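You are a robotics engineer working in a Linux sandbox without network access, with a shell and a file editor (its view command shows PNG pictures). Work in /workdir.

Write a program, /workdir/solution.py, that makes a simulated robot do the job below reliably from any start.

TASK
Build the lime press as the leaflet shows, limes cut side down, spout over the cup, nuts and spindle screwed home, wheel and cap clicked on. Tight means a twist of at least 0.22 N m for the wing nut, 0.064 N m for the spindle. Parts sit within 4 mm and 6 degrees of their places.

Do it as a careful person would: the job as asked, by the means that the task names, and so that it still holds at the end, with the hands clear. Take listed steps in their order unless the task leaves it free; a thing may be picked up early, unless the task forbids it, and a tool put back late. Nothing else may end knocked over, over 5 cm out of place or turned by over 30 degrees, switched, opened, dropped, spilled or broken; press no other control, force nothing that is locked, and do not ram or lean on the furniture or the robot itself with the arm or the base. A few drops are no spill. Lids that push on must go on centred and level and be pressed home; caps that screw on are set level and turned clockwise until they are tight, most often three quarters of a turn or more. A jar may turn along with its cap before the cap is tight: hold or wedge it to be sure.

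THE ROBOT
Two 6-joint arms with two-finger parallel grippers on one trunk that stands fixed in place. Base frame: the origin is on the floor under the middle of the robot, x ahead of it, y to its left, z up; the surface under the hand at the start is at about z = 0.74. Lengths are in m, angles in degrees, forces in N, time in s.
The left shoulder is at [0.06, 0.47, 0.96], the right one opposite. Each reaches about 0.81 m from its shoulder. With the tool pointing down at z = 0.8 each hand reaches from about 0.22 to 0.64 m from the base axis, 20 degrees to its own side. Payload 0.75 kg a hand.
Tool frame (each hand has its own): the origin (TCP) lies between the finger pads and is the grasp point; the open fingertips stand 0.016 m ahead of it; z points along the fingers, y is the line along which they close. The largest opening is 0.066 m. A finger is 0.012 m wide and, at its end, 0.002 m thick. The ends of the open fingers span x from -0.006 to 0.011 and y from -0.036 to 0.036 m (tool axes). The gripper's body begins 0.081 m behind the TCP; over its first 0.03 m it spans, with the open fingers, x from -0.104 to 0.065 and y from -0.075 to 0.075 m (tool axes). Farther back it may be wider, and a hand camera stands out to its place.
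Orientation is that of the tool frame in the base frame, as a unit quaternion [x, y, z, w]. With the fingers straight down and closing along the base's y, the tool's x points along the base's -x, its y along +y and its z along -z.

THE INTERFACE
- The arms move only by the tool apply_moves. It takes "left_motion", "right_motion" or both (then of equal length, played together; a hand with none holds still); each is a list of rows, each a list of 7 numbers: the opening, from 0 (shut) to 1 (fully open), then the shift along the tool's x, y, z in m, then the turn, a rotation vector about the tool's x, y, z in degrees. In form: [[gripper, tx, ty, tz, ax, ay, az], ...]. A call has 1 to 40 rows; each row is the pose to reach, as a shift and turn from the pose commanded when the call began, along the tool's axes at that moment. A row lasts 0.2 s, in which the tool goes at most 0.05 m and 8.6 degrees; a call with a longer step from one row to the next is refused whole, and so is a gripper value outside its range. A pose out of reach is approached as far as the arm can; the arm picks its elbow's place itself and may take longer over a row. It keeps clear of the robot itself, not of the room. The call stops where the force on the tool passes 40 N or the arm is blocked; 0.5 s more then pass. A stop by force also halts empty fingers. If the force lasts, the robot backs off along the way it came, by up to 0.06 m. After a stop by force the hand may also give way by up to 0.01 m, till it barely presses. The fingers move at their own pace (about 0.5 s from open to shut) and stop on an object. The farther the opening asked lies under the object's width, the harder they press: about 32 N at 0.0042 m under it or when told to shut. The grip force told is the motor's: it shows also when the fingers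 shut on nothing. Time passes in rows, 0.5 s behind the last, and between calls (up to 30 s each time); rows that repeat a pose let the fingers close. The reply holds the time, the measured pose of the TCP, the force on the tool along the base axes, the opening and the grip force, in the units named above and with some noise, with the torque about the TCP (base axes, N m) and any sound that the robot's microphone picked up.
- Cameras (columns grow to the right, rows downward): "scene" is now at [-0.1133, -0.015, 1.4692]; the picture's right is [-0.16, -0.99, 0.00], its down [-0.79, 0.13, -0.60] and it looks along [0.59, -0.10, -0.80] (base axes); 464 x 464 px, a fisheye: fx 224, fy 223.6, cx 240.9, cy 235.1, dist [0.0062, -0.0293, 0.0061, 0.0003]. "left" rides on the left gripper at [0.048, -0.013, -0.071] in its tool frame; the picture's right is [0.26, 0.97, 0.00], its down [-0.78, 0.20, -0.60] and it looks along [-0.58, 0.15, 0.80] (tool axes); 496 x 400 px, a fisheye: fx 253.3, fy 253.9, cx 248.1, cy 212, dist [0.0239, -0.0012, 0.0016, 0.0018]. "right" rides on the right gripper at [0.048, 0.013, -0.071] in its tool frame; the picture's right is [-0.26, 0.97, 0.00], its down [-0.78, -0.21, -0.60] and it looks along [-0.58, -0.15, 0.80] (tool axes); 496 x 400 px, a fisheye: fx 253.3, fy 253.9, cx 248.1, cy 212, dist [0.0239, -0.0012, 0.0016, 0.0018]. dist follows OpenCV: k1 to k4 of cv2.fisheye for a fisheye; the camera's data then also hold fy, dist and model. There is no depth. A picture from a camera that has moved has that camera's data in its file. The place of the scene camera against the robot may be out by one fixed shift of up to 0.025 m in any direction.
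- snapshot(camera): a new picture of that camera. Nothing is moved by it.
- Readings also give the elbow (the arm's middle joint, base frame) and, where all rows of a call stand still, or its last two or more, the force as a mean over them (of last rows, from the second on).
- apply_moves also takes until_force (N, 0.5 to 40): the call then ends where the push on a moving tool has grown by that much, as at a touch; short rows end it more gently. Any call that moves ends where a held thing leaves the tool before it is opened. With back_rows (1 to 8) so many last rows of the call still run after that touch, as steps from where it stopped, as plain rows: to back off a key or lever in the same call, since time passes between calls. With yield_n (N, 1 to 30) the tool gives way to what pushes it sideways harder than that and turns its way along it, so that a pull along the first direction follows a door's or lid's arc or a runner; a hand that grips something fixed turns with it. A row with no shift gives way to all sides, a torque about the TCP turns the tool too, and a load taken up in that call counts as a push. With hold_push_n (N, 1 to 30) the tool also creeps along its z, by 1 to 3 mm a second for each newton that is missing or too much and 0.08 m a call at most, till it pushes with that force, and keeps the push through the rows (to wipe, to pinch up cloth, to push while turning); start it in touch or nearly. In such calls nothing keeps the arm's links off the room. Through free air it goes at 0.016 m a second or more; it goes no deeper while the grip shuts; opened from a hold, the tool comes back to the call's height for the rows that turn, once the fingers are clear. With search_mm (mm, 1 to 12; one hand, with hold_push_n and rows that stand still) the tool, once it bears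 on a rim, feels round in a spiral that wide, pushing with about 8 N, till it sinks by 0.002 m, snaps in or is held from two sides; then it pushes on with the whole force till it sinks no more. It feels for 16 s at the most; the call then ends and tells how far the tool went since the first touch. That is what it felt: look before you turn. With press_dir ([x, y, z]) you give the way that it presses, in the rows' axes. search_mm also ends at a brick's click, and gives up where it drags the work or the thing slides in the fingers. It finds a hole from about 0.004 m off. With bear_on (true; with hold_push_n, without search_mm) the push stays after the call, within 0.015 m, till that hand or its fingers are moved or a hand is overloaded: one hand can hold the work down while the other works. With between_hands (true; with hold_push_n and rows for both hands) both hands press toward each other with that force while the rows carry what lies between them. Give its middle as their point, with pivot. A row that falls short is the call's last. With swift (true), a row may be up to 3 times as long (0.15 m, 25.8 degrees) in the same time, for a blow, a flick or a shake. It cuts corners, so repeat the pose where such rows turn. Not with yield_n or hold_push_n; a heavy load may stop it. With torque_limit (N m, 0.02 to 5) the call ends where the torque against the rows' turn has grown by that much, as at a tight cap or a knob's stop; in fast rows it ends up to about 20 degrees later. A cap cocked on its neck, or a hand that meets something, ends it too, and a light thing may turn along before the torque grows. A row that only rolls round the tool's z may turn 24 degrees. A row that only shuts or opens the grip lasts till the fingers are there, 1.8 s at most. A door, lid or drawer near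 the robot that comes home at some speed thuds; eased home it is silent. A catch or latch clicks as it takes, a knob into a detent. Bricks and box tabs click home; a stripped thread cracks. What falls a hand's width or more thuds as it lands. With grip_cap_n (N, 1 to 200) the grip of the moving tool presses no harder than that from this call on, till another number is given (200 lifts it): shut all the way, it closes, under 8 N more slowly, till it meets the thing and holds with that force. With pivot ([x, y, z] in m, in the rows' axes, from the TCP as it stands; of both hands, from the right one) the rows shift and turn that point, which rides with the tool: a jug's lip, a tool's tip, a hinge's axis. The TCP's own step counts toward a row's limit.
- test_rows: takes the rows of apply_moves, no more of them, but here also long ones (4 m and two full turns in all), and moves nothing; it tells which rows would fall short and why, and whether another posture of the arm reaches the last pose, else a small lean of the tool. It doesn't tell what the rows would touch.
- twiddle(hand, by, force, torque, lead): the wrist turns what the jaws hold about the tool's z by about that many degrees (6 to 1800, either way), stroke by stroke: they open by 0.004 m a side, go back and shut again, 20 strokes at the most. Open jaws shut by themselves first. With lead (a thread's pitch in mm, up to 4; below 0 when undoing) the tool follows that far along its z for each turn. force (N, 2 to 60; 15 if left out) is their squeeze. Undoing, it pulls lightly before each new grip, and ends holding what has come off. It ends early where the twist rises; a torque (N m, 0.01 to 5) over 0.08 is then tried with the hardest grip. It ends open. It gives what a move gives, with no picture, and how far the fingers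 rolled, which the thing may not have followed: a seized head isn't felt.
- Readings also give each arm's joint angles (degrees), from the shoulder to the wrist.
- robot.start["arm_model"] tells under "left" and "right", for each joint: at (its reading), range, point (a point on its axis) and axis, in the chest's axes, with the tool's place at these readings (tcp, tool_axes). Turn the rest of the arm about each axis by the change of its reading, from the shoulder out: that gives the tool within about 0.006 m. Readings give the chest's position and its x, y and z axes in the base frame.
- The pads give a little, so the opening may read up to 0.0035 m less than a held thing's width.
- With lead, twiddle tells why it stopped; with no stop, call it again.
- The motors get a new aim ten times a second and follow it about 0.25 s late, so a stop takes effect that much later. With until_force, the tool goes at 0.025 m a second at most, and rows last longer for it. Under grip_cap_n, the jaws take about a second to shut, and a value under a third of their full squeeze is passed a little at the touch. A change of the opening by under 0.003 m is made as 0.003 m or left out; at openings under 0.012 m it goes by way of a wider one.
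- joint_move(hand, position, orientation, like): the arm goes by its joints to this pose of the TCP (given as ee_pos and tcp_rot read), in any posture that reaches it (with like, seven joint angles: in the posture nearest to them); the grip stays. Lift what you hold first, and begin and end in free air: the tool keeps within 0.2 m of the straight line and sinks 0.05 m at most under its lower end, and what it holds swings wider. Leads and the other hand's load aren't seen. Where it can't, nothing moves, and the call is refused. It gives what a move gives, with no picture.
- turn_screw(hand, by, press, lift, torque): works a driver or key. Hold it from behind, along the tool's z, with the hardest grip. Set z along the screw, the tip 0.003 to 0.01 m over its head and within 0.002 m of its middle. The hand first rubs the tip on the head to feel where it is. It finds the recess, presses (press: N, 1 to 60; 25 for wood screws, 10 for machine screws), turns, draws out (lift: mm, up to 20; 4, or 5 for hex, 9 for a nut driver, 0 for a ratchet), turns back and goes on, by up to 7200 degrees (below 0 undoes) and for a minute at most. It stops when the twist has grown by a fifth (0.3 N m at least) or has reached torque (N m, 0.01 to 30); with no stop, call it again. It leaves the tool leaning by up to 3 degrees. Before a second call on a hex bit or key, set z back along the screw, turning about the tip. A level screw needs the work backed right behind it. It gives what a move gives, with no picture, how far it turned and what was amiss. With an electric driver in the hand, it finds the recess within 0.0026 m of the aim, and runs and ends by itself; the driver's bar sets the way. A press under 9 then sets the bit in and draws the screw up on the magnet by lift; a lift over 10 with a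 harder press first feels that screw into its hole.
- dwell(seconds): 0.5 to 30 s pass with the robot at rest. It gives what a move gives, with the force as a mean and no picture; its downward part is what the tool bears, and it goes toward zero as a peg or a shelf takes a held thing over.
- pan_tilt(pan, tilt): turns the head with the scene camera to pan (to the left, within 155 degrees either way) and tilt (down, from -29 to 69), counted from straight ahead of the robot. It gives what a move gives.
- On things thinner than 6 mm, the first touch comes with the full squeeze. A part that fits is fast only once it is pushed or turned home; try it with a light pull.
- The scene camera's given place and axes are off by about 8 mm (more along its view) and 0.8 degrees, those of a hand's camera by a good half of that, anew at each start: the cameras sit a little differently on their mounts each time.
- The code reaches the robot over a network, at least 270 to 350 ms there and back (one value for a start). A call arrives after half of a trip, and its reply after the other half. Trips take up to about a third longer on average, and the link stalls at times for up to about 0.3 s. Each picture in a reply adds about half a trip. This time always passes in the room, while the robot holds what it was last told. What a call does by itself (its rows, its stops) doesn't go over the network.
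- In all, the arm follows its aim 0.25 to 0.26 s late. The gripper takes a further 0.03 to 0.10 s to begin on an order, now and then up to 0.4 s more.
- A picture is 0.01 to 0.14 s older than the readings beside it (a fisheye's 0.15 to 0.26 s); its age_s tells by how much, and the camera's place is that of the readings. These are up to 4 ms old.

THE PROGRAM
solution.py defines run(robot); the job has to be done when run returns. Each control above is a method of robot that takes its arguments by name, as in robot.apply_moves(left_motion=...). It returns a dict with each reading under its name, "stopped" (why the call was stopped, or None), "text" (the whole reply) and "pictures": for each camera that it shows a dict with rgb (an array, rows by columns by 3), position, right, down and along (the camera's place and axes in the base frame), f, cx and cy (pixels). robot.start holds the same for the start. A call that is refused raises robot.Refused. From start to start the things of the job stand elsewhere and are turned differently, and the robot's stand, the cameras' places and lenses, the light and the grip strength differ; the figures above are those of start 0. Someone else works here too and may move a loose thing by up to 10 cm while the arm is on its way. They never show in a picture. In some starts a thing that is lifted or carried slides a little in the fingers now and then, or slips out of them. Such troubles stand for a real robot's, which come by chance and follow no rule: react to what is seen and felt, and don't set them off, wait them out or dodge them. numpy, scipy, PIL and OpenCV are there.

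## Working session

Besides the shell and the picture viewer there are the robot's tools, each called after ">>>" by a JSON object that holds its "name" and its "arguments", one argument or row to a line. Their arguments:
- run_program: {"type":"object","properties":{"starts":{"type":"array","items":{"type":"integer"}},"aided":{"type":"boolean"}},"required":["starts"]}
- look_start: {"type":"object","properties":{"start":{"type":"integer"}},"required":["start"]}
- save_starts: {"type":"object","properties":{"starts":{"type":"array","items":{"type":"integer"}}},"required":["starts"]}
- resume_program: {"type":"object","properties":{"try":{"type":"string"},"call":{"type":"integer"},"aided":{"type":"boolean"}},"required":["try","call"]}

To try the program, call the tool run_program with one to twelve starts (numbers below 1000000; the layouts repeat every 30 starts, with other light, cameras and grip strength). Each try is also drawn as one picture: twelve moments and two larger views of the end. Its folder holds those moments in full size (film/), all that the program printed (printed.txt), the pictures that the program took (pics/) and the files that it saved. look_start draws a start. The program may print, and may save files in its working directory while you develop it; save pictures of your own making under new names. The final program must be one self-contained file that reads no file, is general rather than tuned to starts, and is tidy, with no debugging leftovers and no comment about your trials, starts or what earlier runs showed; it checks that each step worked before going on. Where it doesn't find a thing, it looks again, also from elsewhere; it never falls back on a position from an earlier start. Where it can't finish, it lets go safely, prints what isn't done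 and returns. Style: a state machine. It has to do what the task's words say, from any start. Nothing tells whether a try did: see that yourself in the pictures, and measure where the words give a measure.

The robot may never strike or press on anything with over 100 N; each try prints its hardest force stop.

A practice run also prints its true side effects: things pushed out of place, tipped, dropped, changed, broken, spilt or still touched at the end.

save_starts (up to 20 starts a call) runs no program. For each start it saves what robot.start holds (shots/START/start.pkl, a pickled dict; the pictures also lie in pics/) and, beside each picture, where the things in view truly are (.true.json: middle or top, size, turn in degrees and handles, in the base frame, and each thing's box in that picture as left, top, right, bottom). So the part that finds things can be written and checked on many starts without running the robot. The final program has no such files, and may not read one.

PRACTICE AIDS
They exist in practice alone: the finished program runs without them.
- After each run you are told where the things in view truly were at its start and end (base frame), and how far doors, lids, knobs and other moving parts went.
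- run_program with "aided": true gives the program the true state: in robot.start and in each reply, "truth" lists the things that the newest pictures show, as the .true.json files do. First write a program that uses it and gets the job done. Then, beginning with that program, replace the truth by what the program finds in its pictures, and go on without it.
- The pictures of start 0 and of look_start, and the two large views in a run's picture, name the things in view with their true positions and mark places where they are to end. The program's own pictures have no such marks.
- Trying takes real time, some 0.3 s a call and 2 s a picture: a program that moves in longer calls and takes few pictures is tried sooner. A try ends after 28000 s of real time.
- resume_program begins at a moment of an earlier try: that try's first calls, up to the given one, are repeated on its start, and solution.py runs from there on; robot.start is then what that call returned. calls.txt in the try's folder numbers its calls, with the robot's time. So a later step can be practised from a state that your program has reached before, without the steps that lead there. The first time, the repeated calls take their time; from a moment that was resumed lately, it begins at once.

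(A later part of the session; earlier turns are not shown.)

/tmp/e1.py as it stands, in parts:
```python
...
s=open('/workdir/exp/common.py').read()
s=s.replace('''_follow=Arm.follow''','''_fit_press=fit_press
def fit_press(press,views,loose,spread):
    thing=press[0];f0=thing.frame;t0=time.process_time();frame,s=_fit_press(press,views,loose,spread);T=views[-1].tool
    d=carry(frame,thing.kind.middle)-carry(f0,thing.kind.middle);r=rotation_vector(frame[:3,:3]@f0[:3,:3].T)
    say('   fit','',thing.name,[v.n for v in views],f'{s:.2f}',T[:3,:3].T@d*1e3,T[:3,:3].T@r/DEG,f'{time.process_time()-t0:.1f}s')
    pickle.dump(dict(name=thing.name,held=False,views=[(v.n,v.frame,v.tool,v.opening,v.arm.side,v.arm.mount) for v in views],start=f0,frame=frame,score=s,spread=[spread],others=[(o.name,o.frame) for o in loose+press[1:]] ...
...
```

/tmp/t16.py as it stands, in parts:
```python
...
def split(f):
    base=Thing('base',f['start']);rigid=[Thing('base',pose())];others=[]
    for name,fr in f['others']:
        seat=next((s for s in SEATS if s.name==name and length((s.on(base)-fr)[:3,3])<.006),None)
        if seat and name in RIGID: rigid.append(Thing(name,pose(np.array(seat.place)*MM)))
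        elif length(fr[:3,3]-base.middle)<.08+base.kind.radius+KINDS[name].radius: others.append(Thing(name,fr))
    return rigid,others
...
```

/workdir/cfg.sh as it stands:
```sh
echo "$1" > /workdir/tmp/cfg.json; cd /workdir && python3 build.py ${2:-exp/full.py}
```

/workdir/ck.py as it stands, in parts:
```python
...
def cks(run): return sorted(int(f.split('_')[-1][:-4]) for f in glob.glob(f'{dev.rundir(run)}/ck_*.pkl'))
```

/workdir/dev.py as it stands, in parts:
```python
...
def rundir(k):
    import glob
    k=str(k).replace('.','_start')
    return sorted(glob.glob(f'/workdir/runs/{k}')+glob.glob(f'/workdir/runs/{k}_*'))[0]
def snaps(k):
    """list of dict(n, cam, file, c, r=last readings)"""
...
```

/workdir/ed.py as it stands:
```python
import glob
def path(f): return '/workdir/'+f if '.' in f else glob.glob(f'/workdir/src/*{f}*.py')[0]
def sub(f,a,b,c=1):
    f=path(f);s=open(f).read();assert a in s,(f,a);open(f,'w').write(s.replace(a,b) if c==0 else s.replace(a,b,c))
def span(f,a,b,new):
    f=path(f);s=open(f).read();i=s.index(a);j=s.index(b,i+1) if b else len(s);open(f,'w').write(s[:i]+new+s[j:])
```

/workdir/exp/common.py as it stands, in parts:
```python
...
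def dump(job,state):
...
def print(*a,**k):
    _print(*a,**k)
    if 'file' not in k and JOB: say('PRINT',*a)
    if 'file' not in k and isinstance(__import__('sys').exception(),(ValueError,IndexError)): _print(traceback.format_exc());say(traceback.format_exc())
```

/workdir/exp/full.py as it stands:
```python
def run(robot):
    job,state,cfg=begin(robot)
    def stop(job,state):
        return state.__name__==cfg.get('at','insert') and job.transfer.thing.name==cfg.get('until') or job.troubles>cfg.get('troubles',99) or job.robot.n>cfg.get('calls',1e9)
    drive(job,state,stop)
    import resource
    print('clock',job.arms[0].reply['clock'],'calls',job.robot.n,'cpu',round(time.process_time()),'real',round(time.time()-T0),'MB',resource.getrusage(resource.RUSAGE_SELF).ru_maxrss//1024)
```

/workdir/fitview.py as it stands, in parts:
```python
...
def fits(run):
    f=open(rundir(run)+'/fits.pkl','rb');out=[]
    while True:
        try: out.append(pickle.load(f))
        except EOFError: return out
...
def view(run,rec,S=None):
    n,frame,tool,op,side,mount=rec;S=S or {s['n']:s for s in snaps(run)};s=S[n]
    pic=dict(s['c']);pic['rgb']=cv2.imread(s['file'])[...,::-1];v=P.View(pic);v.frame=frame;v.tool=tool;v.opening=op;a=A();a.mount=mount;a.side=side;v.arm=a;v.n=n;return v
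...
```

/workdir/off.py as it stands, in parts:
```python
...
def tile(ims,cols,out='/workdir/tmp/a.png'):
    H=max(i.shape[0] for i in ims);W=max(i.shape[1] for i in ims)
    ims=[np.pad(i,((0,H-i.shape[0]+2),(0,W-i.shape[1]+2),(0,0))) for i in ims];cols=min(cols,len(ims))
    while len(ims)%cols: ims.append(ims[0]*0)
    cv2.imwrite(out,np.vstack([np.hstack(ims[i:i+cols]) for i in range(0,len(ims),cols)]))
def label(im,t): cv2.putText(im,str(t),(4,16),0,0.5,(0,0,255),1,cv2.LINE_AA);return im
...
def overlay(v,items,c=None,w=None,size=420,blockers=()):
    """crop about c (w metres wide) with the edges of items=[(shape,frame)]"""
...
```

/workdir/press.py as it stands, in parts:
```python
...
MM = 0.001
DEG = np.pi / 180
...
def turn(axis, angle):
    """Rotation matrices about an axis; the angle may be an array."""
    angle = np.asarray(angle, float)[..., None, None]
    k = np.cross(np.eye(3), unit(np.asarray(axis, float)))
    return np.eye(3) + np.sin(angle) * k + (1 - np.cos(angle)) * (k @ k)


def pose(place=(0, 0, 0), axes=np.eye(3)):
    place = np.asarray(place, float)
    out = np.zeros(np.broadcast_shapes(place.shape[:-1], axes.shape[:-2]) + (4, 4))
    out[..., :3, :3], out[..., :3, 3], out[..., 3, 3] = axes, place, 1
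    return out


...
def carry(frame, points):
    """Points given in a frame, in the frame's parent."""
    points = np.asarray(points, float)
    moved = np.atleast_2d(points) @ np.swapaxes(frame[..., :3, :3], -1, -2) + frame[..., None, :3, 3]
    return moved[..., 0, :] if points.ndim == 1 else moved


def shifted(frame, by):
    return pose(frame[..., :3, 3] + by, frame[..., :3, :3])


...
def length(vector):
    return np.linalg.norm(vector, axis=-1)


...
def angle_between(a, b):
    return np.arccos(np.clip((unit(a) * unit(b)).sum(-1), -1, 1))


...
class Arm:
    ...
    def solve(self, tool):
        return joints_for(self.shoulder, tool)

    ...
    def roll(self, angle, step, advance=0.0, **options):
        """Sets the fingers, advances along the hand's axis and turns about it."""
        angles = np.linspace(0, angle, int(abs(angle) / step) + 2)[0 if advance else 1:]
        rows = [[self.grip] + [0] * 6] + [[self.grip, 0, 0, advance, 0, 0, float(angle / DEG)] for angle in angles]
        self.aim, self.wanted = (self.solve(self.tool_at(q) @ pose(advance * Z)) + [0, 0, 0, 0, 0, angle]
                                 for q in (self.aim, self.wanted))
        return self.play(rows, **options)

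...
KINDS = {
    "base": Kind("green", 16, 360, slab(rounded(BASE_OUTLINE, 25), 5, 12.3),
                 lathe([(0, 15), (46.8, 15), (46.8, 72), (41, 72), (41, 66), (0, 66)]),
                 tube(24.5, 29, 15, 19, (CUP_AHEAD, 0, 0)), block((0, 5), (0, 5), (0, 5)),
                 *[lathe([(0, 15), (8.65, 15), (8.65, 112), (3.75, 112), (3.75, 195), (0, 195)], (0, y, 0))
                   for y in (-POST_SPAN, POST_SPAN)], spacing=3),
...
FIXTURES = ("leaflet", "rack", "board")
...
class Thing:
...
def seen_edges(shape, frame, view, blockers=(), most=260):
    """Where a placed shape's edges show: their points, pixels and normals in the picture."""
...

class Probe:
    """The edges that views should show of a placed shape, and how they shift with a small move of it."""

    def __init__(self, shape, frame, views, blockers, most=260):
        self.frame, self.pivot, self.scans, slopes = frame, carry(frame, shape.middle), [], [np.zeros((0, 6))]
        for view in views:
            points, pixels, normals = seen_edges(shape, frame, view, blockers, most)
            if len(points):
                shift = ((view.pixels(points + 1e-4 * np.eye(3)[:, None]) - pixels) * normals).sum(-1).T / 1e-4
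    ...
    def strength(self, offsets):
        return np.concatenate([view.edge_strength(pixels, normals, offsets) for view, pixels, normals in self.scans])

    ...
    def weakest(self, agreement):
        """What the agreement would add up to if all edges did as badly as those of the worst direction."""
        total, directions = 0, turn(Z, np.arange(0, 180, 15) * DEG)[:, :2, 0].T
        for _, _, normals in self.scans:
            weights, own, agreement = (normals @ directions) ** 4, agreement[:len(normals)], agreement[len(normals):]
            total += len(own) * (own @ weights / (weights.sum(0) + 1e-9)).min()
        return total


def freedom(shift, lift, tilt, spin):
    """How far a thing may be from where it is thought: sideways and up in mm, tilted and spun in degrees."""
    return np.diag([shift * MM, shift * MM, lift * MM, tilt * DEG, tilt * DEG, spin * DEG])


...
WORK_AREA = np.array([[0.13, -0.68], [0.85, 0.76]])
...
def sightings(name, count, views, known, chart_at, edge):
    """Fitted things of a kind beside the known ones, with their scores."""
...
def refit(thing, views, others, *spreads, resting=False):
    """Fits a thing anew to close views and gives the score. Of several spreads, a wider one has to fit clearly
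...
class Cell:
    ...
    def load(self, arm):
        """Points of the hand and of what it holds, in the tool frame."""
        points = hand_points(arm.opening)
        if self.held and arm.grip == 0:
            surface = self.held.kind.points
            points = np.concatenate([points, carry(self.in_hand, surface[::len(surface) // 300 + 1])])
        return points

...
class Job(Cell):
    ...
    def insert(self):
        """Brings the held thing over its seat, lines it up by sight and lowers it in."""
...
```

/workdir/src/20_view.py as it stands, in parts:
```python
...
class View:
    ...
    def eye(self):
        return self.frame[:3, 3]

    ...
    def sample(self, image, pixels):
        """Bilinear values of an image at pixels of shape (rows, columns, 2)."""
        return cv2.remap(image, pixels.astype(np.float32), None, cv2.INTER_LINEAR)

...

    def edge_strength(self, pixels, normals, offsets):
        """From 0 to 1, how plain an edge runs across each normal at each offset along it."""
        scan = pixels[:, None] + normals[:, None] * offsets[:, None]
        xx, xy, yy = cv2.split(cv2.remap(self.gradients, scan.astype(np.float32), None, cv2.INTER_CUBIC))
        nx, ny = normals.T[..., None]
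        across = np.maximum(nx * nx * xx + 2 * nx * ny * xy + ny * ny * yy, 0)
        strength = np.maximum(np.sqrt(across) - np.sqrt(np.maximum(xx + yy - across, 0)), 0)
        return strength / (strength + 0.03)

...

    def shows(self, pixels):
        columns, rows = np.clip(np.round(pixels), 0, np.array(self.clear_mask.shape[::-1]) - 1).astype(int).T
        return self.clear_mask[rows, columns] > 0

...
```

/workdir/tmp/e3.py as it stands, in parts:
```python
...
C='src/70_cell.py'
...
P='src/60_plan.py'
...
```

```bash
cd /workdir; cp tmp/src_048/20_view.py src/20_view.py; python3 build.py; cat > /tmp/sp.py <<'E'
import sys; sys.path.insert(0,'/workdir')
import glob,pickle,os,numpy as np,cv2,fitview as fv,press as P,off
from press import *
from dev import snaps
def dataset():
    f='/workdir/tmp/spindles.pkl'
    if os.path.exists(f): return pickle.load(open(f,'rb'))
    out=[]
    for d in sorted(glob.glob('/workdir/runs/04[4-8]_*')):
        run=d.split('/')[-1].replace('_start','.')
        try: F=fv.fits(run)
        except Exception: continue
        S={s['n']:s for s in snaps(run)}
        for r in F:
            if r['name']=='spindle':
                r=dict(r);r['run']=run;r['S']={v[0]:{'c':S[v[0]]['c'],'file':S[v[0]]['file']} for v in r['views']};out.append(r)
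    pickle.dump(out,open(f,'wb'));return out
def views(r): return [fv.view(r['run'],v,r['S']) for v in r['views']]
def others(r): return [Thing(n,f) for n,f in r['others']]
E
cat > /tmp/t35.py <<'E'
from sp import *
D=dataset();print(len(D));print(D[0]['others'][:1],D[0]['spread'])
L=[r for r in D if not r['held'] and abs(r['frame'][2,2])<.7 and len(r['views'])==2]
print(len(L))
ims=[]
for r in L[::4][:20]:
    v=views(r)[-1]
    ims.append(off.label(off.overlay(v,[(KINDS['spindle'],r['frame'])],carry(r['frame'],KINDS['spindle'].middle),0.11,size=290),f"{r['run']} {v.n} {r['score']:.2f}"))
off.tile(ims,5)
E
cd /tmp; python3 t35.py
```

```text
609
[('base', array([[-0.833, -0.553,  0.001,  0.462],
       [ 0.553, -0.833,  0.003,  0.194],
       [-0.001,  0.003,  1.   ,  0.74 ],
       [ 0.   ,  0.   ,  0.   ,  1.   ]]))] (array([[0.008, 0.   , 0.   , 0.   , 0.   , 0.   ],
       [0.   , 0.008, 0.   , 0.   , 0.   , 0.   ],
       [0.   , 0.   , 0.002, 0.   , 0.   , 0.   ],
       [0.   , 0.   , 0.   , 0.009, 0.   , 0.   ],
       [0.   , 0.   , 0.   , 0.   , 0.009, 0.   ],
       [0.   , 0.   , 0.   , 0.   , 0.   , 0.14 ]]), array([[0.008, 0.   , 0.   , 0.   , 0.   , 0.   ],
       [0.   , 0.008, 0.   , 0.   , 0.   , 0.   ],
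       [0.   , 0.   , 0.004, 0.   , 0.   , 0.   ],
       [0.   , 0.   , 0.   , 0.14 , 0.   , 0.   ],
       [0.   , 0.   , 0.   , 0.   , 0.14 , 0.   ],
       [0.   , 0.   , 0.   , 0.   , 0.   , 0.14 ]]))
88
```

View /workdir/tmp/a.png

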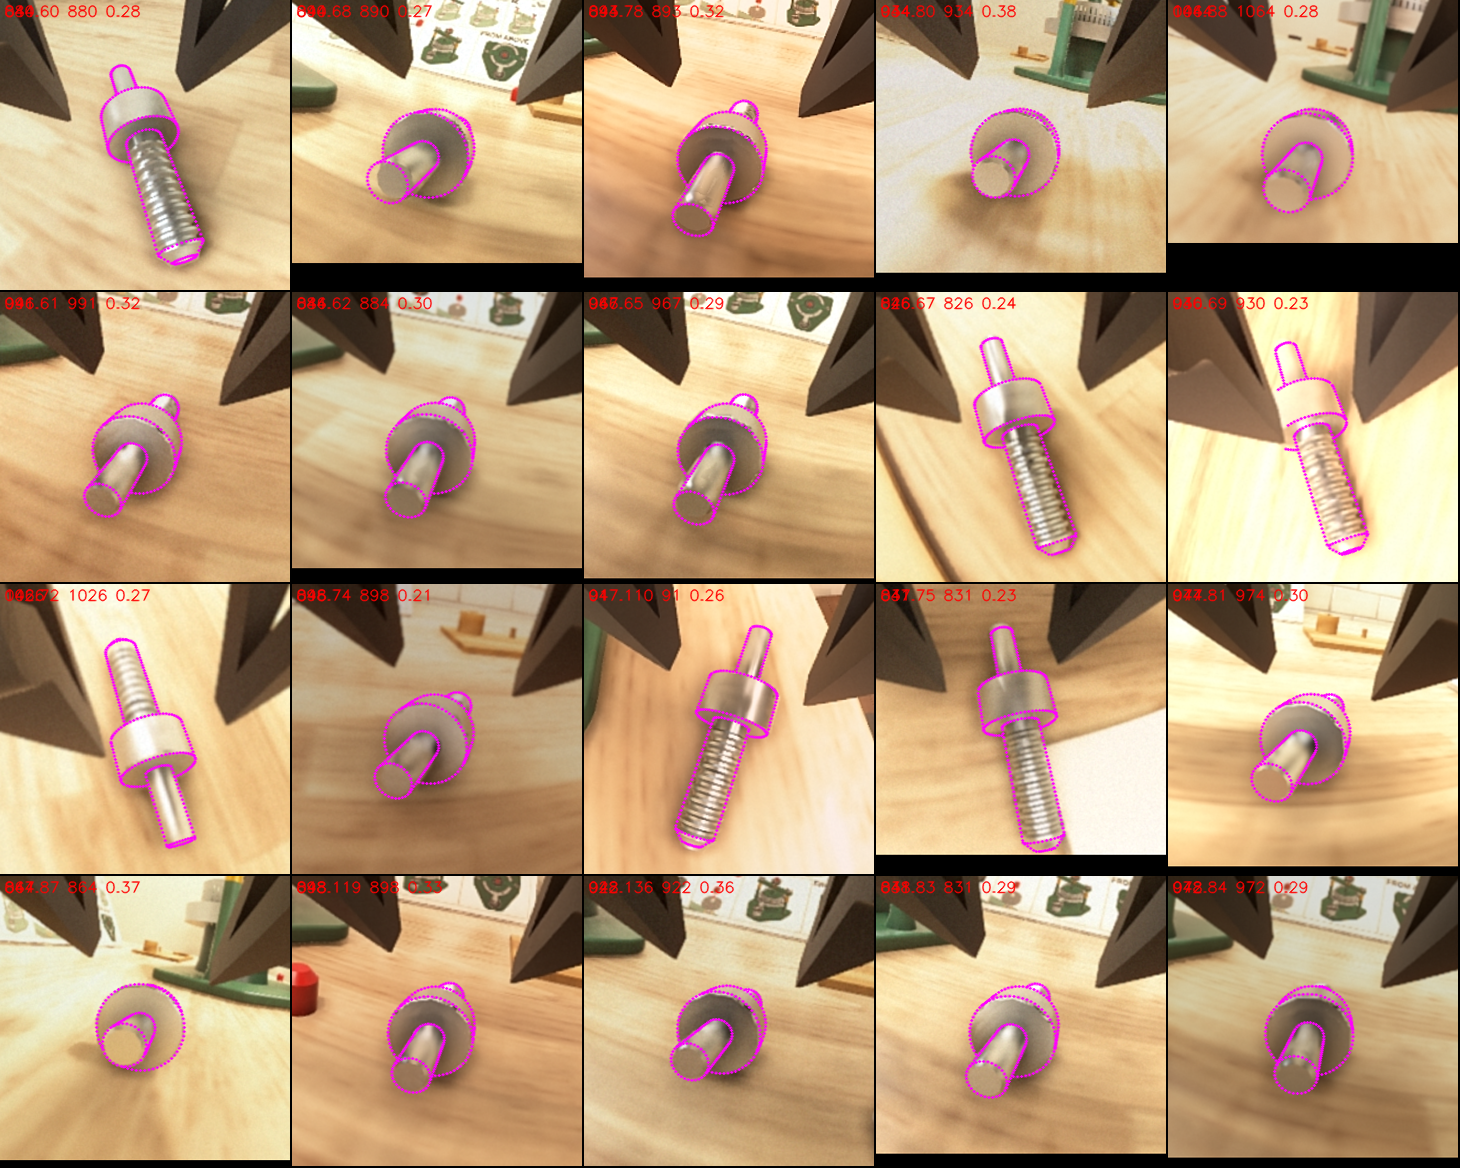

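```bash
cd /workdir; cat > /tmp/ridge.py <<'E'
from sp import *
from scipy.ndimage import gaussian_filter1d
R=dict(on=True,sat=0.03,sig=1.0,gain=3.0,out=0.0,mode='max',span=3)
def ridge_profile(view,pixels,normals,steps):
    tangents=normals[:,::-1]*[-1,1]
    tot=0
    for s in np.arange(-R['span'],R['span']+1,1.5):
        scan=(pixels+s*tangents)[:,None]+normals[:,None]*steps[:,None]
        xx,xy,yy=cv2.split(view.sample(view.gradients,scan))
        tx,ty=tangents.T[...,None]
        tot=tot+np.sqrt(np.maximum(tx*tx*xx+2*tx*ty*xy+ty*ty*yy,0))
    return tot/len(np.arange(-R['span'],R['span']+1,1.5))
def ridge_ends(view,pixels,normals,offsets):
    a,b=(ridge_profile(view,pixels,normals,offsets+R['out']+d) for d in (-R['sig'],R['sig']))
    s=np.maximum(a-b,0)
    if R['mode']=='plain': return s/(s+R['sat'])
    return np.clip(R['gain']*(a/(a+R['sat'])-b/(b+R['sat'])),0,1)
def limb(shape,frame,view,points,pixels,normals):
    h=(points-frame[:3,3])@frame[:3,2]
    core=view.pixels(frame[:3,3]+h[:,None]*frame[:3,2])
    return np.sign(((pixels-core)*normals).sum(1))*((h>5*MM)&(h<45*MM))*(shape is KINDS['spindle'])
def init(self, shape, frame, views, blockers, most=260):
    self.frame, self.pivot, self.scans, slopes = frame, carry(frame, shape.middle), [], [np.zeros((0, 6))];self.rough=[]
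    for view in views:
        points, pixels, normals = seen_edges(shape, frame, view, blockers, most)
        if len(points):
            side=limb(shape,frame,view,points,pixels,normals)*R['on'];normals=normals*np.where(side<0,-1,1)[:,None]
            shift = ((view.pixels(points + 1e-4 * np.eye(3)[:, None]) - pixels) * normals).sum(-1).T / 1e-4
            slopes.append(np.hstack([shift, np.cross(points - self.pivot, shift)]))
            self.scans.append((view, pixels, normals));self.rough.append(side!=0)
    self.slope = np.concatenate(slopes)
def strength(self,offsets):
    out=[]
    for (view,pixels,normals),rough in zip(self.scans,self.rough):
        s=view.edge_strength(pixels,normals,offsets)
        if rough.any():
            r=ridge_ends(view,pixels[rough],normals[rough],offsets)
            s[rough]=r if R.get('only',1) else np.maximum(r,s[rough])
        out.append(s)
    return np.concatenate(out)
Probe.__init__=init;Probe.strength=strength
E
cat > /tmp/t36.py <<'E'
from ridge import *
D=dataset()
L=[r for r in D if not r['held'] and abs(r['frame'][2,2])<.7 and len(r['views'])==2 and r['score']>.22]
steps=np.arange(-8,6.1,1);print(steps)
k=0
for r in L:
    v=views(r)[-1];sh=KINDS['spindle']
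    pts,px,nr=seen_edges(sh,r['frame'],v);side=limb(sh,r['frame'],v,pts,px,nr);m=side!=0
    if m.sum()<50: continue
    nr=nr*side[:,None];k+=1
    if k%3==0: print(r['run'],m.sum(),len(m),(1000*ridge_profile(v,px[m],nr[m],steps).mean(0)).round().astype(int),(100*v.edge_strength(px[m],nr[m],np.arange(-4,3.)).mean(0)).round().astype(int))
E
cd /tmp; python3 t36.py
```

```text
[-8. -7. -6. -5. -4. -3. -2. -1.  0.  1.  2.  3.  4.  5.  6.]
044.80 54 228 [77 79 77 72 64 52 41 33 30 28 24 16 10  8  8] [12 15 17 23 22 16 19]
046.62 54 225 [33 33 32 30 28 27 24 20 16 12  9  9  9  9  9] [16 15 18 17 18 15 10]
046.66 54 204 [69 68 66 61 54 47 42 44 45 33 17  8  7  7  6] [12 15 31 33 25 20 22]
046.69 54 225 [57 57 57 54 48 40 32 28 32 33 26 16 10  8  8] [ 4  7 16 28 27 20 18]
046.74 54 224 [87 83 80 75 69 62 60 55 40 21 11  9  9  8  8] [20 27 21 21 25 25 17]
047.81 54 224 [50 49 46 43 38 34 28 22 17 12 10 10 10 10 10] [14 17 16 22 32 31 15]
048.84 51 227 [47 46 44 45 44 42 37 31 25 20 17 16 16 16 16] [41 44 43 42 46 42 19]
048.92 54 223 [49 45 43 44 43 39 30 22 16 12 11 10 10 10 11] [16 15 23 25 19 14 10]
```

```bash
cd /workdir; cat >> /tmp/ridge.py <<'E'
_refined=Probe.refined
def refined(self, spread, gone):
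    offsets = np.arange(-3, 3.01, 0.2)
    strength = self.strength(offsets);rough=np.concatenate(self.rough)
    peaks = np.where((strength >= np.roll(strength, 1, 1)) & (strength > np.roll(strength, -1, 1)), strength, 0)
    peaks[:, [0, -1]] = 0
    if R.get('broad'): peaks[rough]=strength[rough]
    slope, x = self.slope @ spread, np.zeros(spread.shape[1])
    made = np.linalg.lstsq(spread, gone, rcond=None)[0]
    for window in (1.5, 1.2, 1.0, 0.8, 0.7, 0.7):
        votes = peaks * np.exp(-0.5 * ((offsets - (slope @ x)[:, None]) / window) ** 2)
        weighted = slope.T * votes.max(1) ** 2
        doubt = 2 + 0.08 * (votes.max(1) ** 2).sum()
        x = np.linalg.solve(weighted @ slope + doubt * np.eye(len(x)),
                            weighted @ offsets[votes.argmax(1)] - doubt * made)
    return spread @ x, votes.max(1)
Probe.refined=refined
E
cat > /tmp/t37.py <<'E'
from ridge import *
import time
D=dataset()
L=[r for r in D if not r['held'] and abs(r['frame'][2,2])<.7 and (len(r['views'])==2 or r['score']<.26)]
side=[]
for r in L:
    vs=views(r);sh=KINDS['spindle'];pts,px,nr=seen_edges(sh,r['frame'],vs[-1])
    if len(pts) and (limb(sh,r['frame'],vs[-1],pts,px,nr)!=0).sum()>25: side.append((r,vs))
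print(len(L),len(side))
def fit(r,vs,start):
    t=Thing('spindle',start);s=refit(t,vs,others(r),freedom(8,2,.5,8),freedom(8,4,8,8),resting=True);return s,t.frame
def flipped(f): 
    c=np.array([0,0,.0537]);return f@pose(c,turn(X,np.pi))@pose(-c)
for cfg in eval(sys.argv[1]):
    R.update(cfg);t0=time.time();A=[];B=[];C=[]
    for i,(r,vs) in enumerate(side):
        A.append(fit(r,vs,r['start'])[0])
        if i%2==0:
            B.append(fit(r,vs,flipped(r['frame']))[0]);C.append(fit(r,vs,shifted(r['frame'],turn(Z,i*1.)@X*.03))[0])
    p=lambda v,q:np.percentile(v,q).round(2)
    print(cfg,'true',p(A,[0,5,10,25,50]),'flip',p(B,[50,90,100]),'moved',p(C,[50,90,100]),round(time.time()-t0),flush=True)
E
cd /tmp; python3 t37.py "[dict(on=False),dict(on=True,mode='plain',sig=3.,out=-1.,sat=.02,broad=1),dict(mode='sat',gain=2.,sig=3.,sat=.02),dict(only=0)]"
```

```text
129 81
{'on': False} true [0.14 0.17 0.19 0.22 0.25] flip [0.2  0.25 0.28] moved [0.09 0.14 0.18] 15
{'on': True, 'mode': 'plain', 'sig': 3.0, 'out': -1.0, 'sat': 0.02, 'broad': 1} true [0.11 0.22 0.26 0.3  0.34] flip [0.2  0.27 0.32] moved [0.09 0.17 0.21] 14
{'mode': 'sat', 'gain': 2.0, 'sig': 3.0, 'sat': 0.02} true [0.12 0.2  0.25 0.31 0.36] flip [0.21 0.28 0.35] moved [0.09 0.16 0.24] 14
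{'only': 0} true [0.13 0.22 0.26 0.33 0.37] flip [0.23 0.31 0.36] moved [0.11 0.18 0.22] 14
```

```bash
cd /tmp; cat >> t37.py <<'E'
    if len(sys.argv)>2:
        idx=np.argsort(A)[:10];ims=[]
        for i in idx:
            r,vs=side[i];s,f=fit(r,vs,r['start']);v=vs[-1]
            ims.append(off.label(off.overlay(v,[(KINDS['spindle'],f)],carry(f,KINDS['spindle'].middle),0.13,size=290),f"        {r['run']} {s:.2f} was {r['score']:.2f}"))
        off.tile(ims,5)
E
python3 t37.py "[dict(on=True,mode='plain',sig=2.,out=-1.,sat=.02,broad=1),dict(sig=4.),dict(sig=3.,out=-2.),dict(out=0.),dict(out=-1.,sat=.03),dict(sat=.02,span=0.),dict(span=1.5)]" 1
```

```text
129 81
{'on': True, 'mode': 'plain', 'sig': 2.0, 'out': -1.0, 'sat': 0.02, 'broad': 1} true [0.12 0.2  0.24 0.29 0.33] flip [0.19 0.27 0.31] moved [0.09 0.16 0.21] 19
{'sig': 4.0} true [0.16 0.2  0.25 0.31 0.35] flip [0.21 0.28 0.35] moved [0.09 0.16 0.21] 11
{'sig': 3.0, 'out': -2.0} true [0.19 0.2  0.24 0.3  0.35] flip [0.2  0.28 0.33] moved [0.1  0.16 0.2 ] 14
{'out': 0.0} true [0.13 0.21 0.23 0.3  0.33] flip [0.2  0.27 0.32] moved [0.09 0.16 0.21] 16
{'out': -1.0, 'sat': 0.03} true [0.11 0.19 0.23 0.29 0.33] flip [0.19 0.26 0.32] moved [0.09 0.16 0.2 ] 13
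{'sat': 0.02, 'span': 0.0} true [0.13 0.21 0.25 0.3  0.34] flip [0.21 0.28 0.32] moved [0.09 0.16 0.23] 12
{'span': 1.5} true [0.13 0.2  0.25 0.3  0.34] flip [0.2  0.27 0.34] moved [0.09 0.17 0.21] 12
```

View /workdir/tmp/a.png

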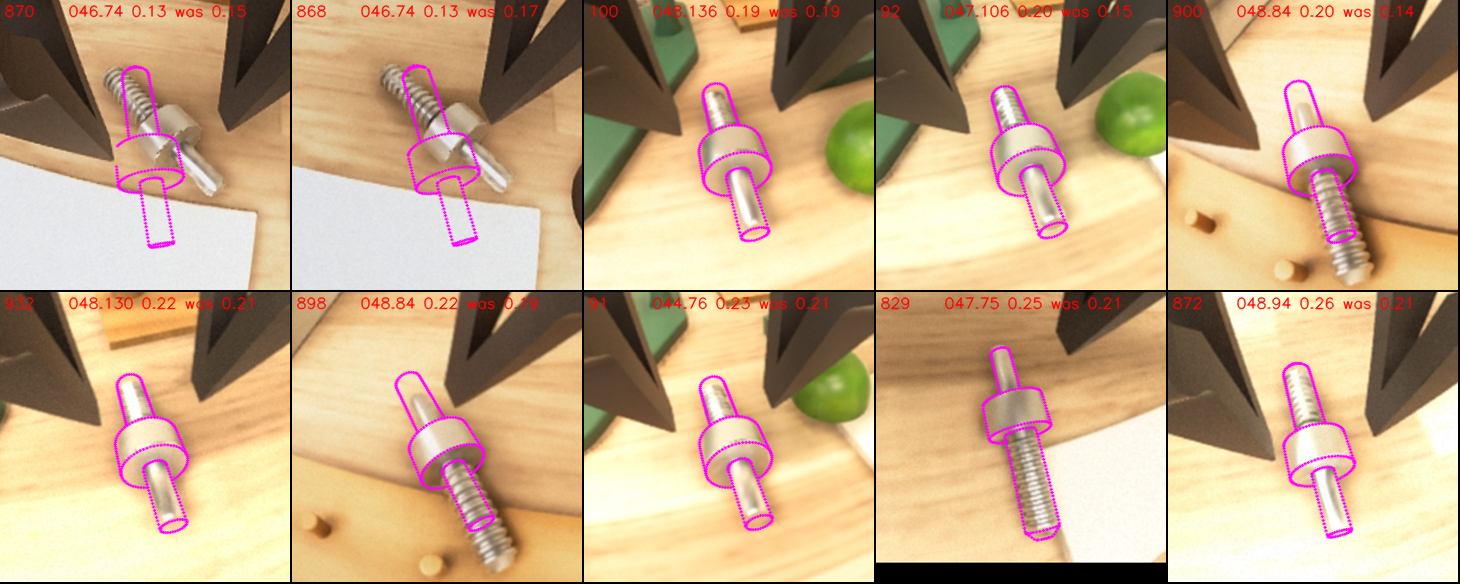

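```bash
cd /tmp; python3 t37.py "[dict(on=True,mode='plain',sig=3.,out=-1.,sat=.02,broad=0,span=0.),dict(only=0),dict(broad=1)]"; cat /workdir/ck.py; python3 - <<'E'
import sys; sys.path.insert(0,'/workdir')
from ck import *
j=load('048.130',38);print(len(j.views),len(j.things));j=load('048.130',46);print(len(j.views),len(j.things))
E
grep -n "def \|ck_" /workdir/exp/common.py 2>/dev/null | head -30; ls /workdir/exp
```

```text
129 81
{'on': True, 'mode': 'plain', 'sig': 3.0, 'out': -1.0, 'sat': 0.02, 'broad': 0, 'span': 0.0} true [0.12 0.19 0.21 0.26 0.29] flip [0.19 0.26 0.3 ] moved [0.09 0.14 0.19] 18
{'only': 0} true [0.18 0.21 0.23 0.26 0.3 ] flip [0.21 0.27 0.3 ] moved [0.11 0.15 0.18] 13
{'broad': 1} true [0.19 0.21 0.26 0.3  0.35] flip [0.23 0.31 0.35] moved [0.12 0.19 0.22] 11
"""load a checkpoint into a robot-less Job:  from ck import *; job=load('036',1074)"""
import pickle,dev,press as P,numpy as np,glob
from press import *
np.set_printoptions(precision=3,suppress=True,linewidth=200)
class R:
    Refused=Exception
    start=pickle.load(open('/workdir/shots/0/start.pkl','rb'))
def load(run,n):
    job=Job(R());dev.CLASSES.update(Arm=Arm,Thing=Thing,Transfer=Transfer,Grasp=Grasp,View=View)
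    class Un(pickle.Unpickler):
        def persistent_load(s,p): return job.robot if p=='robot' else SEATS[p[1]] if p[0]=='seat' else GRASPS[p[1]][p[2]%len(GRASPS[p[1]])]
    name,d=Un(open(f'{dev.rundir(run)}/ck_{n}.pkl','rb')).load();job.__dict__.update(d);job.state=name;[a.__dict__.setdefault("snags",[]) for a in job.arms]
    return job
def cks(run): return sorted(int(f.split('_')[-1][:-4]) for f in glob.glob(f'{dev.rundir(run)}/ck_*.pkl'))
0 0
0 21
5:def say(*a):
7:def sounds(arm):
10:def look(arm):
14:def refit(thing,views,others,*spread,**kw):
22:def fit_press(press,views,loose,spread):
29:def follow(arm,path,rest=1,free=True,**kw):
35:def set_opening(arm,w,*a,**kw):
39:def roll(arm,angle,step,advance=0.,**kw):
43:def dump(job,state):
45:        def persistent_id(s,o):
50:        def reducer_override(s,o):
54:    Pk(open(f'ck_{job.robot.n}.pkl','wb')).dump((state.__name__ if state else None,d))
55:def restore(job,f):
58:        def persistent_load(s,p): return job.robot if p=='robot' else SEATS[p[1]] if p[0]=='seat' else GRASPS[p[1]][p[2]]
65:def begin(robot):
72:        state=restore(JOB,f'{d}/ck_{n}.pkl');JOB.troubles=0;JOB.__dict__.update(cfg.get('set',{}))
75:def drive(job,state,stop=lambda job,state:False):
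88:def print(*a,**k):
close0.py
common.py
drag.py
fric.py
fric2.py
fric3.py
full.py
nut.py
prec.py
selfie.py
survey.py
x1.py
x2.py
x3.py
x4.py
```

```bash
cd /tmp; cat > t38.py <<'E'
from ridge import *
from ck import load,cks
import time
runs=[d.split('/')[-1].replace('_start','.') for d in sorted(glob.glob('/workdir/runs/04[78]_*'))][int(sys.argv[1])::2]
D=dataset()
for run in runs:
    job=load(run,cks(run)[1]);arms,vs=off.load(run,arms=job.arms,lo=1,hi=38)
    known=[t for t in job.things if t.name not in('spindle','nut','washer')]
    tr=[r for r in D if r['run']==run and not r['held'] and len(r['views'])==2 and r['score']>.22][:1]
    area=np.array([[job.area[0,0]-0.03,WORK_AREA[0,1]],WORK_AREA[1]])
    chart_at=lru_cache(3)(partial(Chart,vs,area,[t for t in known if t.name not in FIXTURES[1:]]))
    line=run
    for cfg in eval(sys.argv[2]):
        R.update(cfg)
        f=sorted(sightings('spindle',1,vs,known,chart_at,job.area[0,0]),key=lambda t:-t.score)
        def kind(t):
            if not tr: return '?'
            g=tr[0]['frame'];d=length(t.middle-carry(g,t.kind.middle));a=angle_between(t.frame[:3,2],g[:3,2])/DEG
            return 'T' if d<.006 and a<12 else 'f' if d<.03 and a>150 else 'n' if d<.03 else 'x'
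        line+=' | '+' '.join(f'{kind(t)}{t.score:.2f}' for t in f[:3])
    print(line,flush=True)
E
C="[dict(on=False),dict(on=True,mode='plain',sig=3.,out=-1.,sat=.02,broad=1,span=0.,only=1),dict(only=0)]"; (python3 t38.py 0 "$C" > a0.txt 2>&1 &  python3 t38.py 1 "$C" > a1.txt 2>&1; wait); cat a0.txt a1.txt
```

```text
047.100 | ?0.29 ?0.18 ?0.16 | ?0.29 ?0.25 ?0.17 | ?0.36 ?0.26 ?0.18
047.107 | ?0.29 ?0.16 ?0.15 | ?0.34 ?0.18 ?0.14 | ?0.36 ?0.20 ?0.17
047.110 | T0.38 x0.24 x0.24 | T0.38 x0.31 x0.24 | T0.43 x0.32 x0.24
047.75 | T0.32 x0.17 x0.15 | T0.29 x0.21 x0.20 | T0.37 x0.22 x0.19
047.82 | T0.32 f0.20 x0.15 | T0.32 f0.26 x0.17 | T0.31 f0.22 x0.20
047.93 | T0.31 x0.15 x0.15 | T0.32 x0.24 n0.15 | T0.37 x0.23 n0.15
048.130 | T0.27 T0.27 x0.17 | T0.29 x0.23 x0.17 | T0.34 x0.23 x0.18
048.137 | n0.29 f0.28 n0.20 | n0.33 f0.29 x0.27 | n0.34 f0.34 x0.26
048.84 | T0.32 x0.15 x0.13 | T0.29 x0.20 x0.16 | T0.37 x0.20 x0.18
048.90 | T0.34 x0.16 x0.13 | T0.33 x0.21 x0.15 | T0.35 x0.20 x0.16
048.92 | T0.32 x0.17 n0.17 | T0.32 x0.24 x0.21 | T0.37 x0.26 x0.26
047.106 | T0.37 f0.20 x0.16 | T0.35 f0.24 x0.22 | T0.40 x0.21 x0.19
047.109 | x0.26 n0.24 T0.24 | x0.28 T0.26 T0.26 | n0.30 x0.28 n0.27
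047.73 | f0.29 f0.21 x0.20 | T0.40 x0.24 x0.23 | f0.36 x0.24 x0.23
047.81 | T0.28 T0.27 x0.21 | T0.27 T0.27 x0.20 | T0.30 T0.30 x0.21
047.87 | T0.33 f0.25 x0.17 | f0.31 T0.30 x0.18 | T0.36 f0.32 x0.21
048.119 | T0.34 x0.16 x0.16 | T0.38 x0.23 x0.20 | T0.39 x0.25 x0.20
048.136 | T0.29 f0.17 n0.15 | T0.30 f0.22 x0.17 | T0.33 f0.26 x0.19
048.83 | T0.33 x0.17 x0.15 | T0.35 x0.16 x0.15 | T0.39 x0.16 x0.15
048.86 | T0.43 f0.25 x0.20 | T0.41 x0.25 f0.24 | T0.45 x0.27 x0.21
048.91 | T0.42 n0.19 x0.18 | T0.43 x0.19 x0.18 | T0.47 x0.22 x0.20
048.94 | T0.28 x0.16 x0.15 | T0.30 x0.20 x0.17 | T0.33 x0.21 x0.19
```

```bash
cd /workdir; diff -rq src tmp/src_048; cat build.py; wc -l solution.py press.py
```

```text
import glob,sys
src=''.join(open(f).read() for f in sorted(glob.glob('/workdir/src/*.py')))
open('/workdir/press.py','w').write(src)
if len(sys.argv)>1:
    if sys.argv[1]=='final': open('/workdir/solution.py','w').write(src)
    else: open('/workdir/solution.py','w').write(src+'\n\nimport sys; sys.path.insert(0,"/workdir")\n'+open('/workdir/exp/common.py').read()+open(sys.argv[1]).read())
  2744 solution.py
  2643 press.py
  5387 total
```

```bash
cd /workdir; python3 - <<'E'
from ed import *
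span('20_view','    def edge_strength(self','    def shows(self','''    def contrasts(self, pixels, normals, offsets):
        """How fast the picture changes along each normal, and square to it, at each offset along it."""
        scan = pixels[:, None] + normals[:, None] * offsets[:, None]
        xx, xy, yy = cv2.split(cv2.remap(self.gradients, scan.astype(np.float32), None, cv2.INTER_CUBIC))
        nx, ny = normals.T[..., None]
        across = np.maximum(nx * nx * xx + 2 * nx * ny * xy + ny * ny * yy, 0)
        return np.sqrt(across), np.sqrt(np.maximum(xx + yy - across, 0))

    def edge_strength(self, pixels, normals, sides, offsets):
        """From 0 to 1, how plain an edge runs across each normal at each offset along it. What counts at the sides
        of a thread is that its ridges end there."""
        strength, ridged = np.subtract(*self.contrasts(pixels, normals, offsets)), sides != 0
        if ridged.any():
            inside, outside = (self.contrasts((pixels + by * sides[:, None] * normals)[ridged], normals[ridged],
                                              offsets)[1] for by in (-4, 2))
            strength[ridged] = 1.5 * (inside - outside)
        strength = np.maximum(strength, 0)
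        return strength / (strength + 0.03)

''')
sub('40_fit','''class Probe:''','''def thread_sides(shape, frame, view, points, normals):
    """Which of a shape's edges are sides of the spindle's thread, seen near enough for its ridges to show: 1 where
    the normal points outward, -1 where it points inward, else 0."""
    if shape is not KINDS["spindle"]:
        return np.zeros(len(points))
    heights = (points - frame[:3, 3]) @ frame[:3, 2]
    outward = view.pixels(points) - view.pixels(carry(frame, np.outer(heights, Z)))
    ridged = (heights > 5 * MM) & (heights < 45 * MM) & (length(points - view.eye) < 0.19)
    return np.sign((outward * normals).sum(1)) * ridged


class Probe:''')
sub('40_fit','''self.scans.append((view, pixels, normals))''','''self.scans.append((view, pixels, normals, thread_sides(shape, frame, view, points, normals)))''')
sub('40_fit','''np.concatenate([view.edge_strength(pixels, normals, offsets) for view, pixels, normals in self.scans])''','''np.concatenate([view.edge_strength(*edges, offsets) for view, *edges in self.scans])''')
sub('40_fit','''        peaks[:, [0, -1]] = 0
''','''        peaks[:, [0, -1]] = 0
        ridged = np.concatenate([sides for *_, sides in self.scans]) != 0
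        peaks[ridged] = strength[ridged]
''')
sub('40_fit','for _, _, normals in self.scans:','for _, _, normals, _ in self.scans:')
E
python3 build.py; awk 'length>120' src/*; cd /tmp
cat > t39.py <<'E'
from sp import *
import time
D=dataset();real=P.thread_sides
def none(shape,frame,view,points,normals): return np.zeros(len(points))
part=sys.argv[1]
if part=='lying': L=[r for r in D if not r['held'] and abs(r['frame'][2,2])<.7][::2]
else: L=[r for r in D if r['held'] or abs(r['frame'][2,2])>=.7][::2]
G={}
for r in L:
    vs=views(r);out=[]
    for fn in (none,real):
        P.thread_sides=fn
        t=Thing('spindle',r['start']);s=refit(t,vs,others(r),*r['spread'],resting=not r['held']);out.append((s,t.middle,t.frame[:3,2]))
    k=('held' if r['held'] else 'lying' if abs(r['frame'][2,2])<.7 else 'standing')
    G.setdefault(k,[]).append((out[0][0],out[1][0],length(out[0][1]-out[1][1])/MM,angle_between(out[0][2],out[1][2])/DEG))
for k,v in G.items():
    v=np.array(v);print(k,len(v),'old',np.percentile(v[:,0],[2,10,50]).round(2),'new',np.percentile(v[:,1],[2,10,50]).round(2),'shift',np.percentile(v[:,2],[50,90,100]).round(1),'tilt',np.percentile(v[:,3],[50,90,100]).round(1),'worse',(v[:,1]<v[:,0]-.03).sum())
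E
(python3 t39.py lying > a0.txt 2>&1 & python3 t39.py other > a1.txt 2>&1; wait); cat a0.txt a1.txt
```

```text
lying 108 old [0.15 0.21 0.3 ] new [0.21 0.25 0.33] shift [ 0.2  2.5 10.5] tilt [ 0.3  3.9 11. ] worse 2
held 86 old [0.28 0.3  0.37] new [0.29 0.31 0.38] shift [0.  0.3 7.5] tilt [0.  0.4 4.6] worse 2
standing 111 old [0.22 0.36 0.43] new [0.22 0.36 0.43] shift [0. 0. 0.] tilt [0. 0. 0.] worse 0
```

```bash
cd /workdir && ls src && diff -rq src tmp/src_048; awk 'length>120' src/* | head; cat build.py
```

```text
00_head.py
10_arm.py
15_shapes.py
16_parts.py
20_view.py
30_calib.py
40_fit.py
50_find.py
55_grasps.py
60_plan.py
70_cell.py
80_job.py
Files src/20_view.py and tmp/src_048/20_view.py differ
Files src/40_fit.py and tmp/src_048/40_fit.py differ
import glob,sys
src=''.join(open(f).read() for f in sorted(glob.glob('/workdir/src/*.py')))
open('/workdir/press.py','w').write(src)
if len(sys.argv)>1:
    if sys.argv[1]=='final': open('/workdir/solution.py','w').write(src)
    else: open('/workdir/solution.py','w').write(src+'\n\nimport sys; sys.path.insert(0,"/workdir")\n'+open('/workdir/exp/common.py').read()+open(sys.argv[1]).read())
```

```bash
cd /workdir && diff -r src tmp/src_048
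```

```text
diff -r src/20_view.py tmp/src_048/20_view.py
95,96c95,96
<     def contrasts(self, pixels, normals, offsets):
<         """How fast the picture changes along each normal, and square to it, at each offset along it."""
---
>     def edge_strength(self, pixels, normals, offsets):
>         """From 0 to 1, how plain an edge runs across each normal at each offset along it."""
101,111c101
<         return np.sqrt(across), np.sqrt(np.maximum(xx + yy - across, 0))
< 
<     def edge_strength(self, pixels, normals, sides, offsets):
<         """From 0 to 1, how plain an edge runs across each normal at each offset along it. What counts at the sides
<         of a thread is that its ridges end there."""
<         strength, ridged = np.subtract(*self.contrasts(pixels, normals, offsets)), sides != 0
<         if ridged.any():
<             inside, outside = (self.contrasts((pixels + by * sides[:, None] * normals)[ridged], normals[ridged],
<                                               offsets)[1] for by in (-4, 2))
<             strength[ridged] = 1.5 * (inside - outside)
<         strength = np.maximum(strength, 0)
---
>         strength = np.maximum(np.sqrt(across) - np.sqrt(np.maximum(xx + yy - across, 0)), 0)
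diff -r src/40_fit.py tmp/src_048/40_fit.py
51,61d50
< def thread_sides(shape, frame, view, points, normals):
<     """Which of a shape's edges are sides of the spindle's thread, seen near enough for its ridges to show: 1 where
<     the normal points outward, -1 where it points inward, else 0."""
<     if shape is not KINDS["spindle"]:
<         return np.zeros(len(points))
<     heights = (points - frame[:3, 3]) @ frame[:3, 2]
<     outward = view.pixels(points) - view.pixels(carry(frame, np.outer(heights, Z)))
<     ridged = (heights > 5 * MM) & (heights < 45 * MM) & (length(points - view.eye) < 0.19)
<     return np.sign((outward * normals).sum(1)) * ridged
< 
< 
72c61
<                 self.scans.append((view, pixels, normals, thread_sides(shape, frame, view, points, normals)))
---
>                 self.scans.append((view, pixels, normals))
76c65
<         return np.concatenate([view.edge_strength(*edges, offsets) for view, *edges in self.scans])
---
>         return np.concatenate([view.edge_strength(pixels, normals, offsets) for view, pixels, normals in self.scans])
100,101d88
<         ridged = np.concatenate([sides for *_, sides in self.scans]) != 0
<         peaks[ridged] = strength[ridged]
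115c102
<         for _, _, normals, _ in self.scans:
---
>         for _, _, normals in self.scans:
```

```bash
cd /workdir && bash cfg.sh '{"troubles":6,"resume":["046.70",650],"state":"choose","set":{"suspect":null}}'; timeout 400 python3 mock.py | tail -15
```

```text
the press is built; the cap may not be quite home
clock 765.100000000003 calls 1050 cpu 50 real 49 MB 291
```

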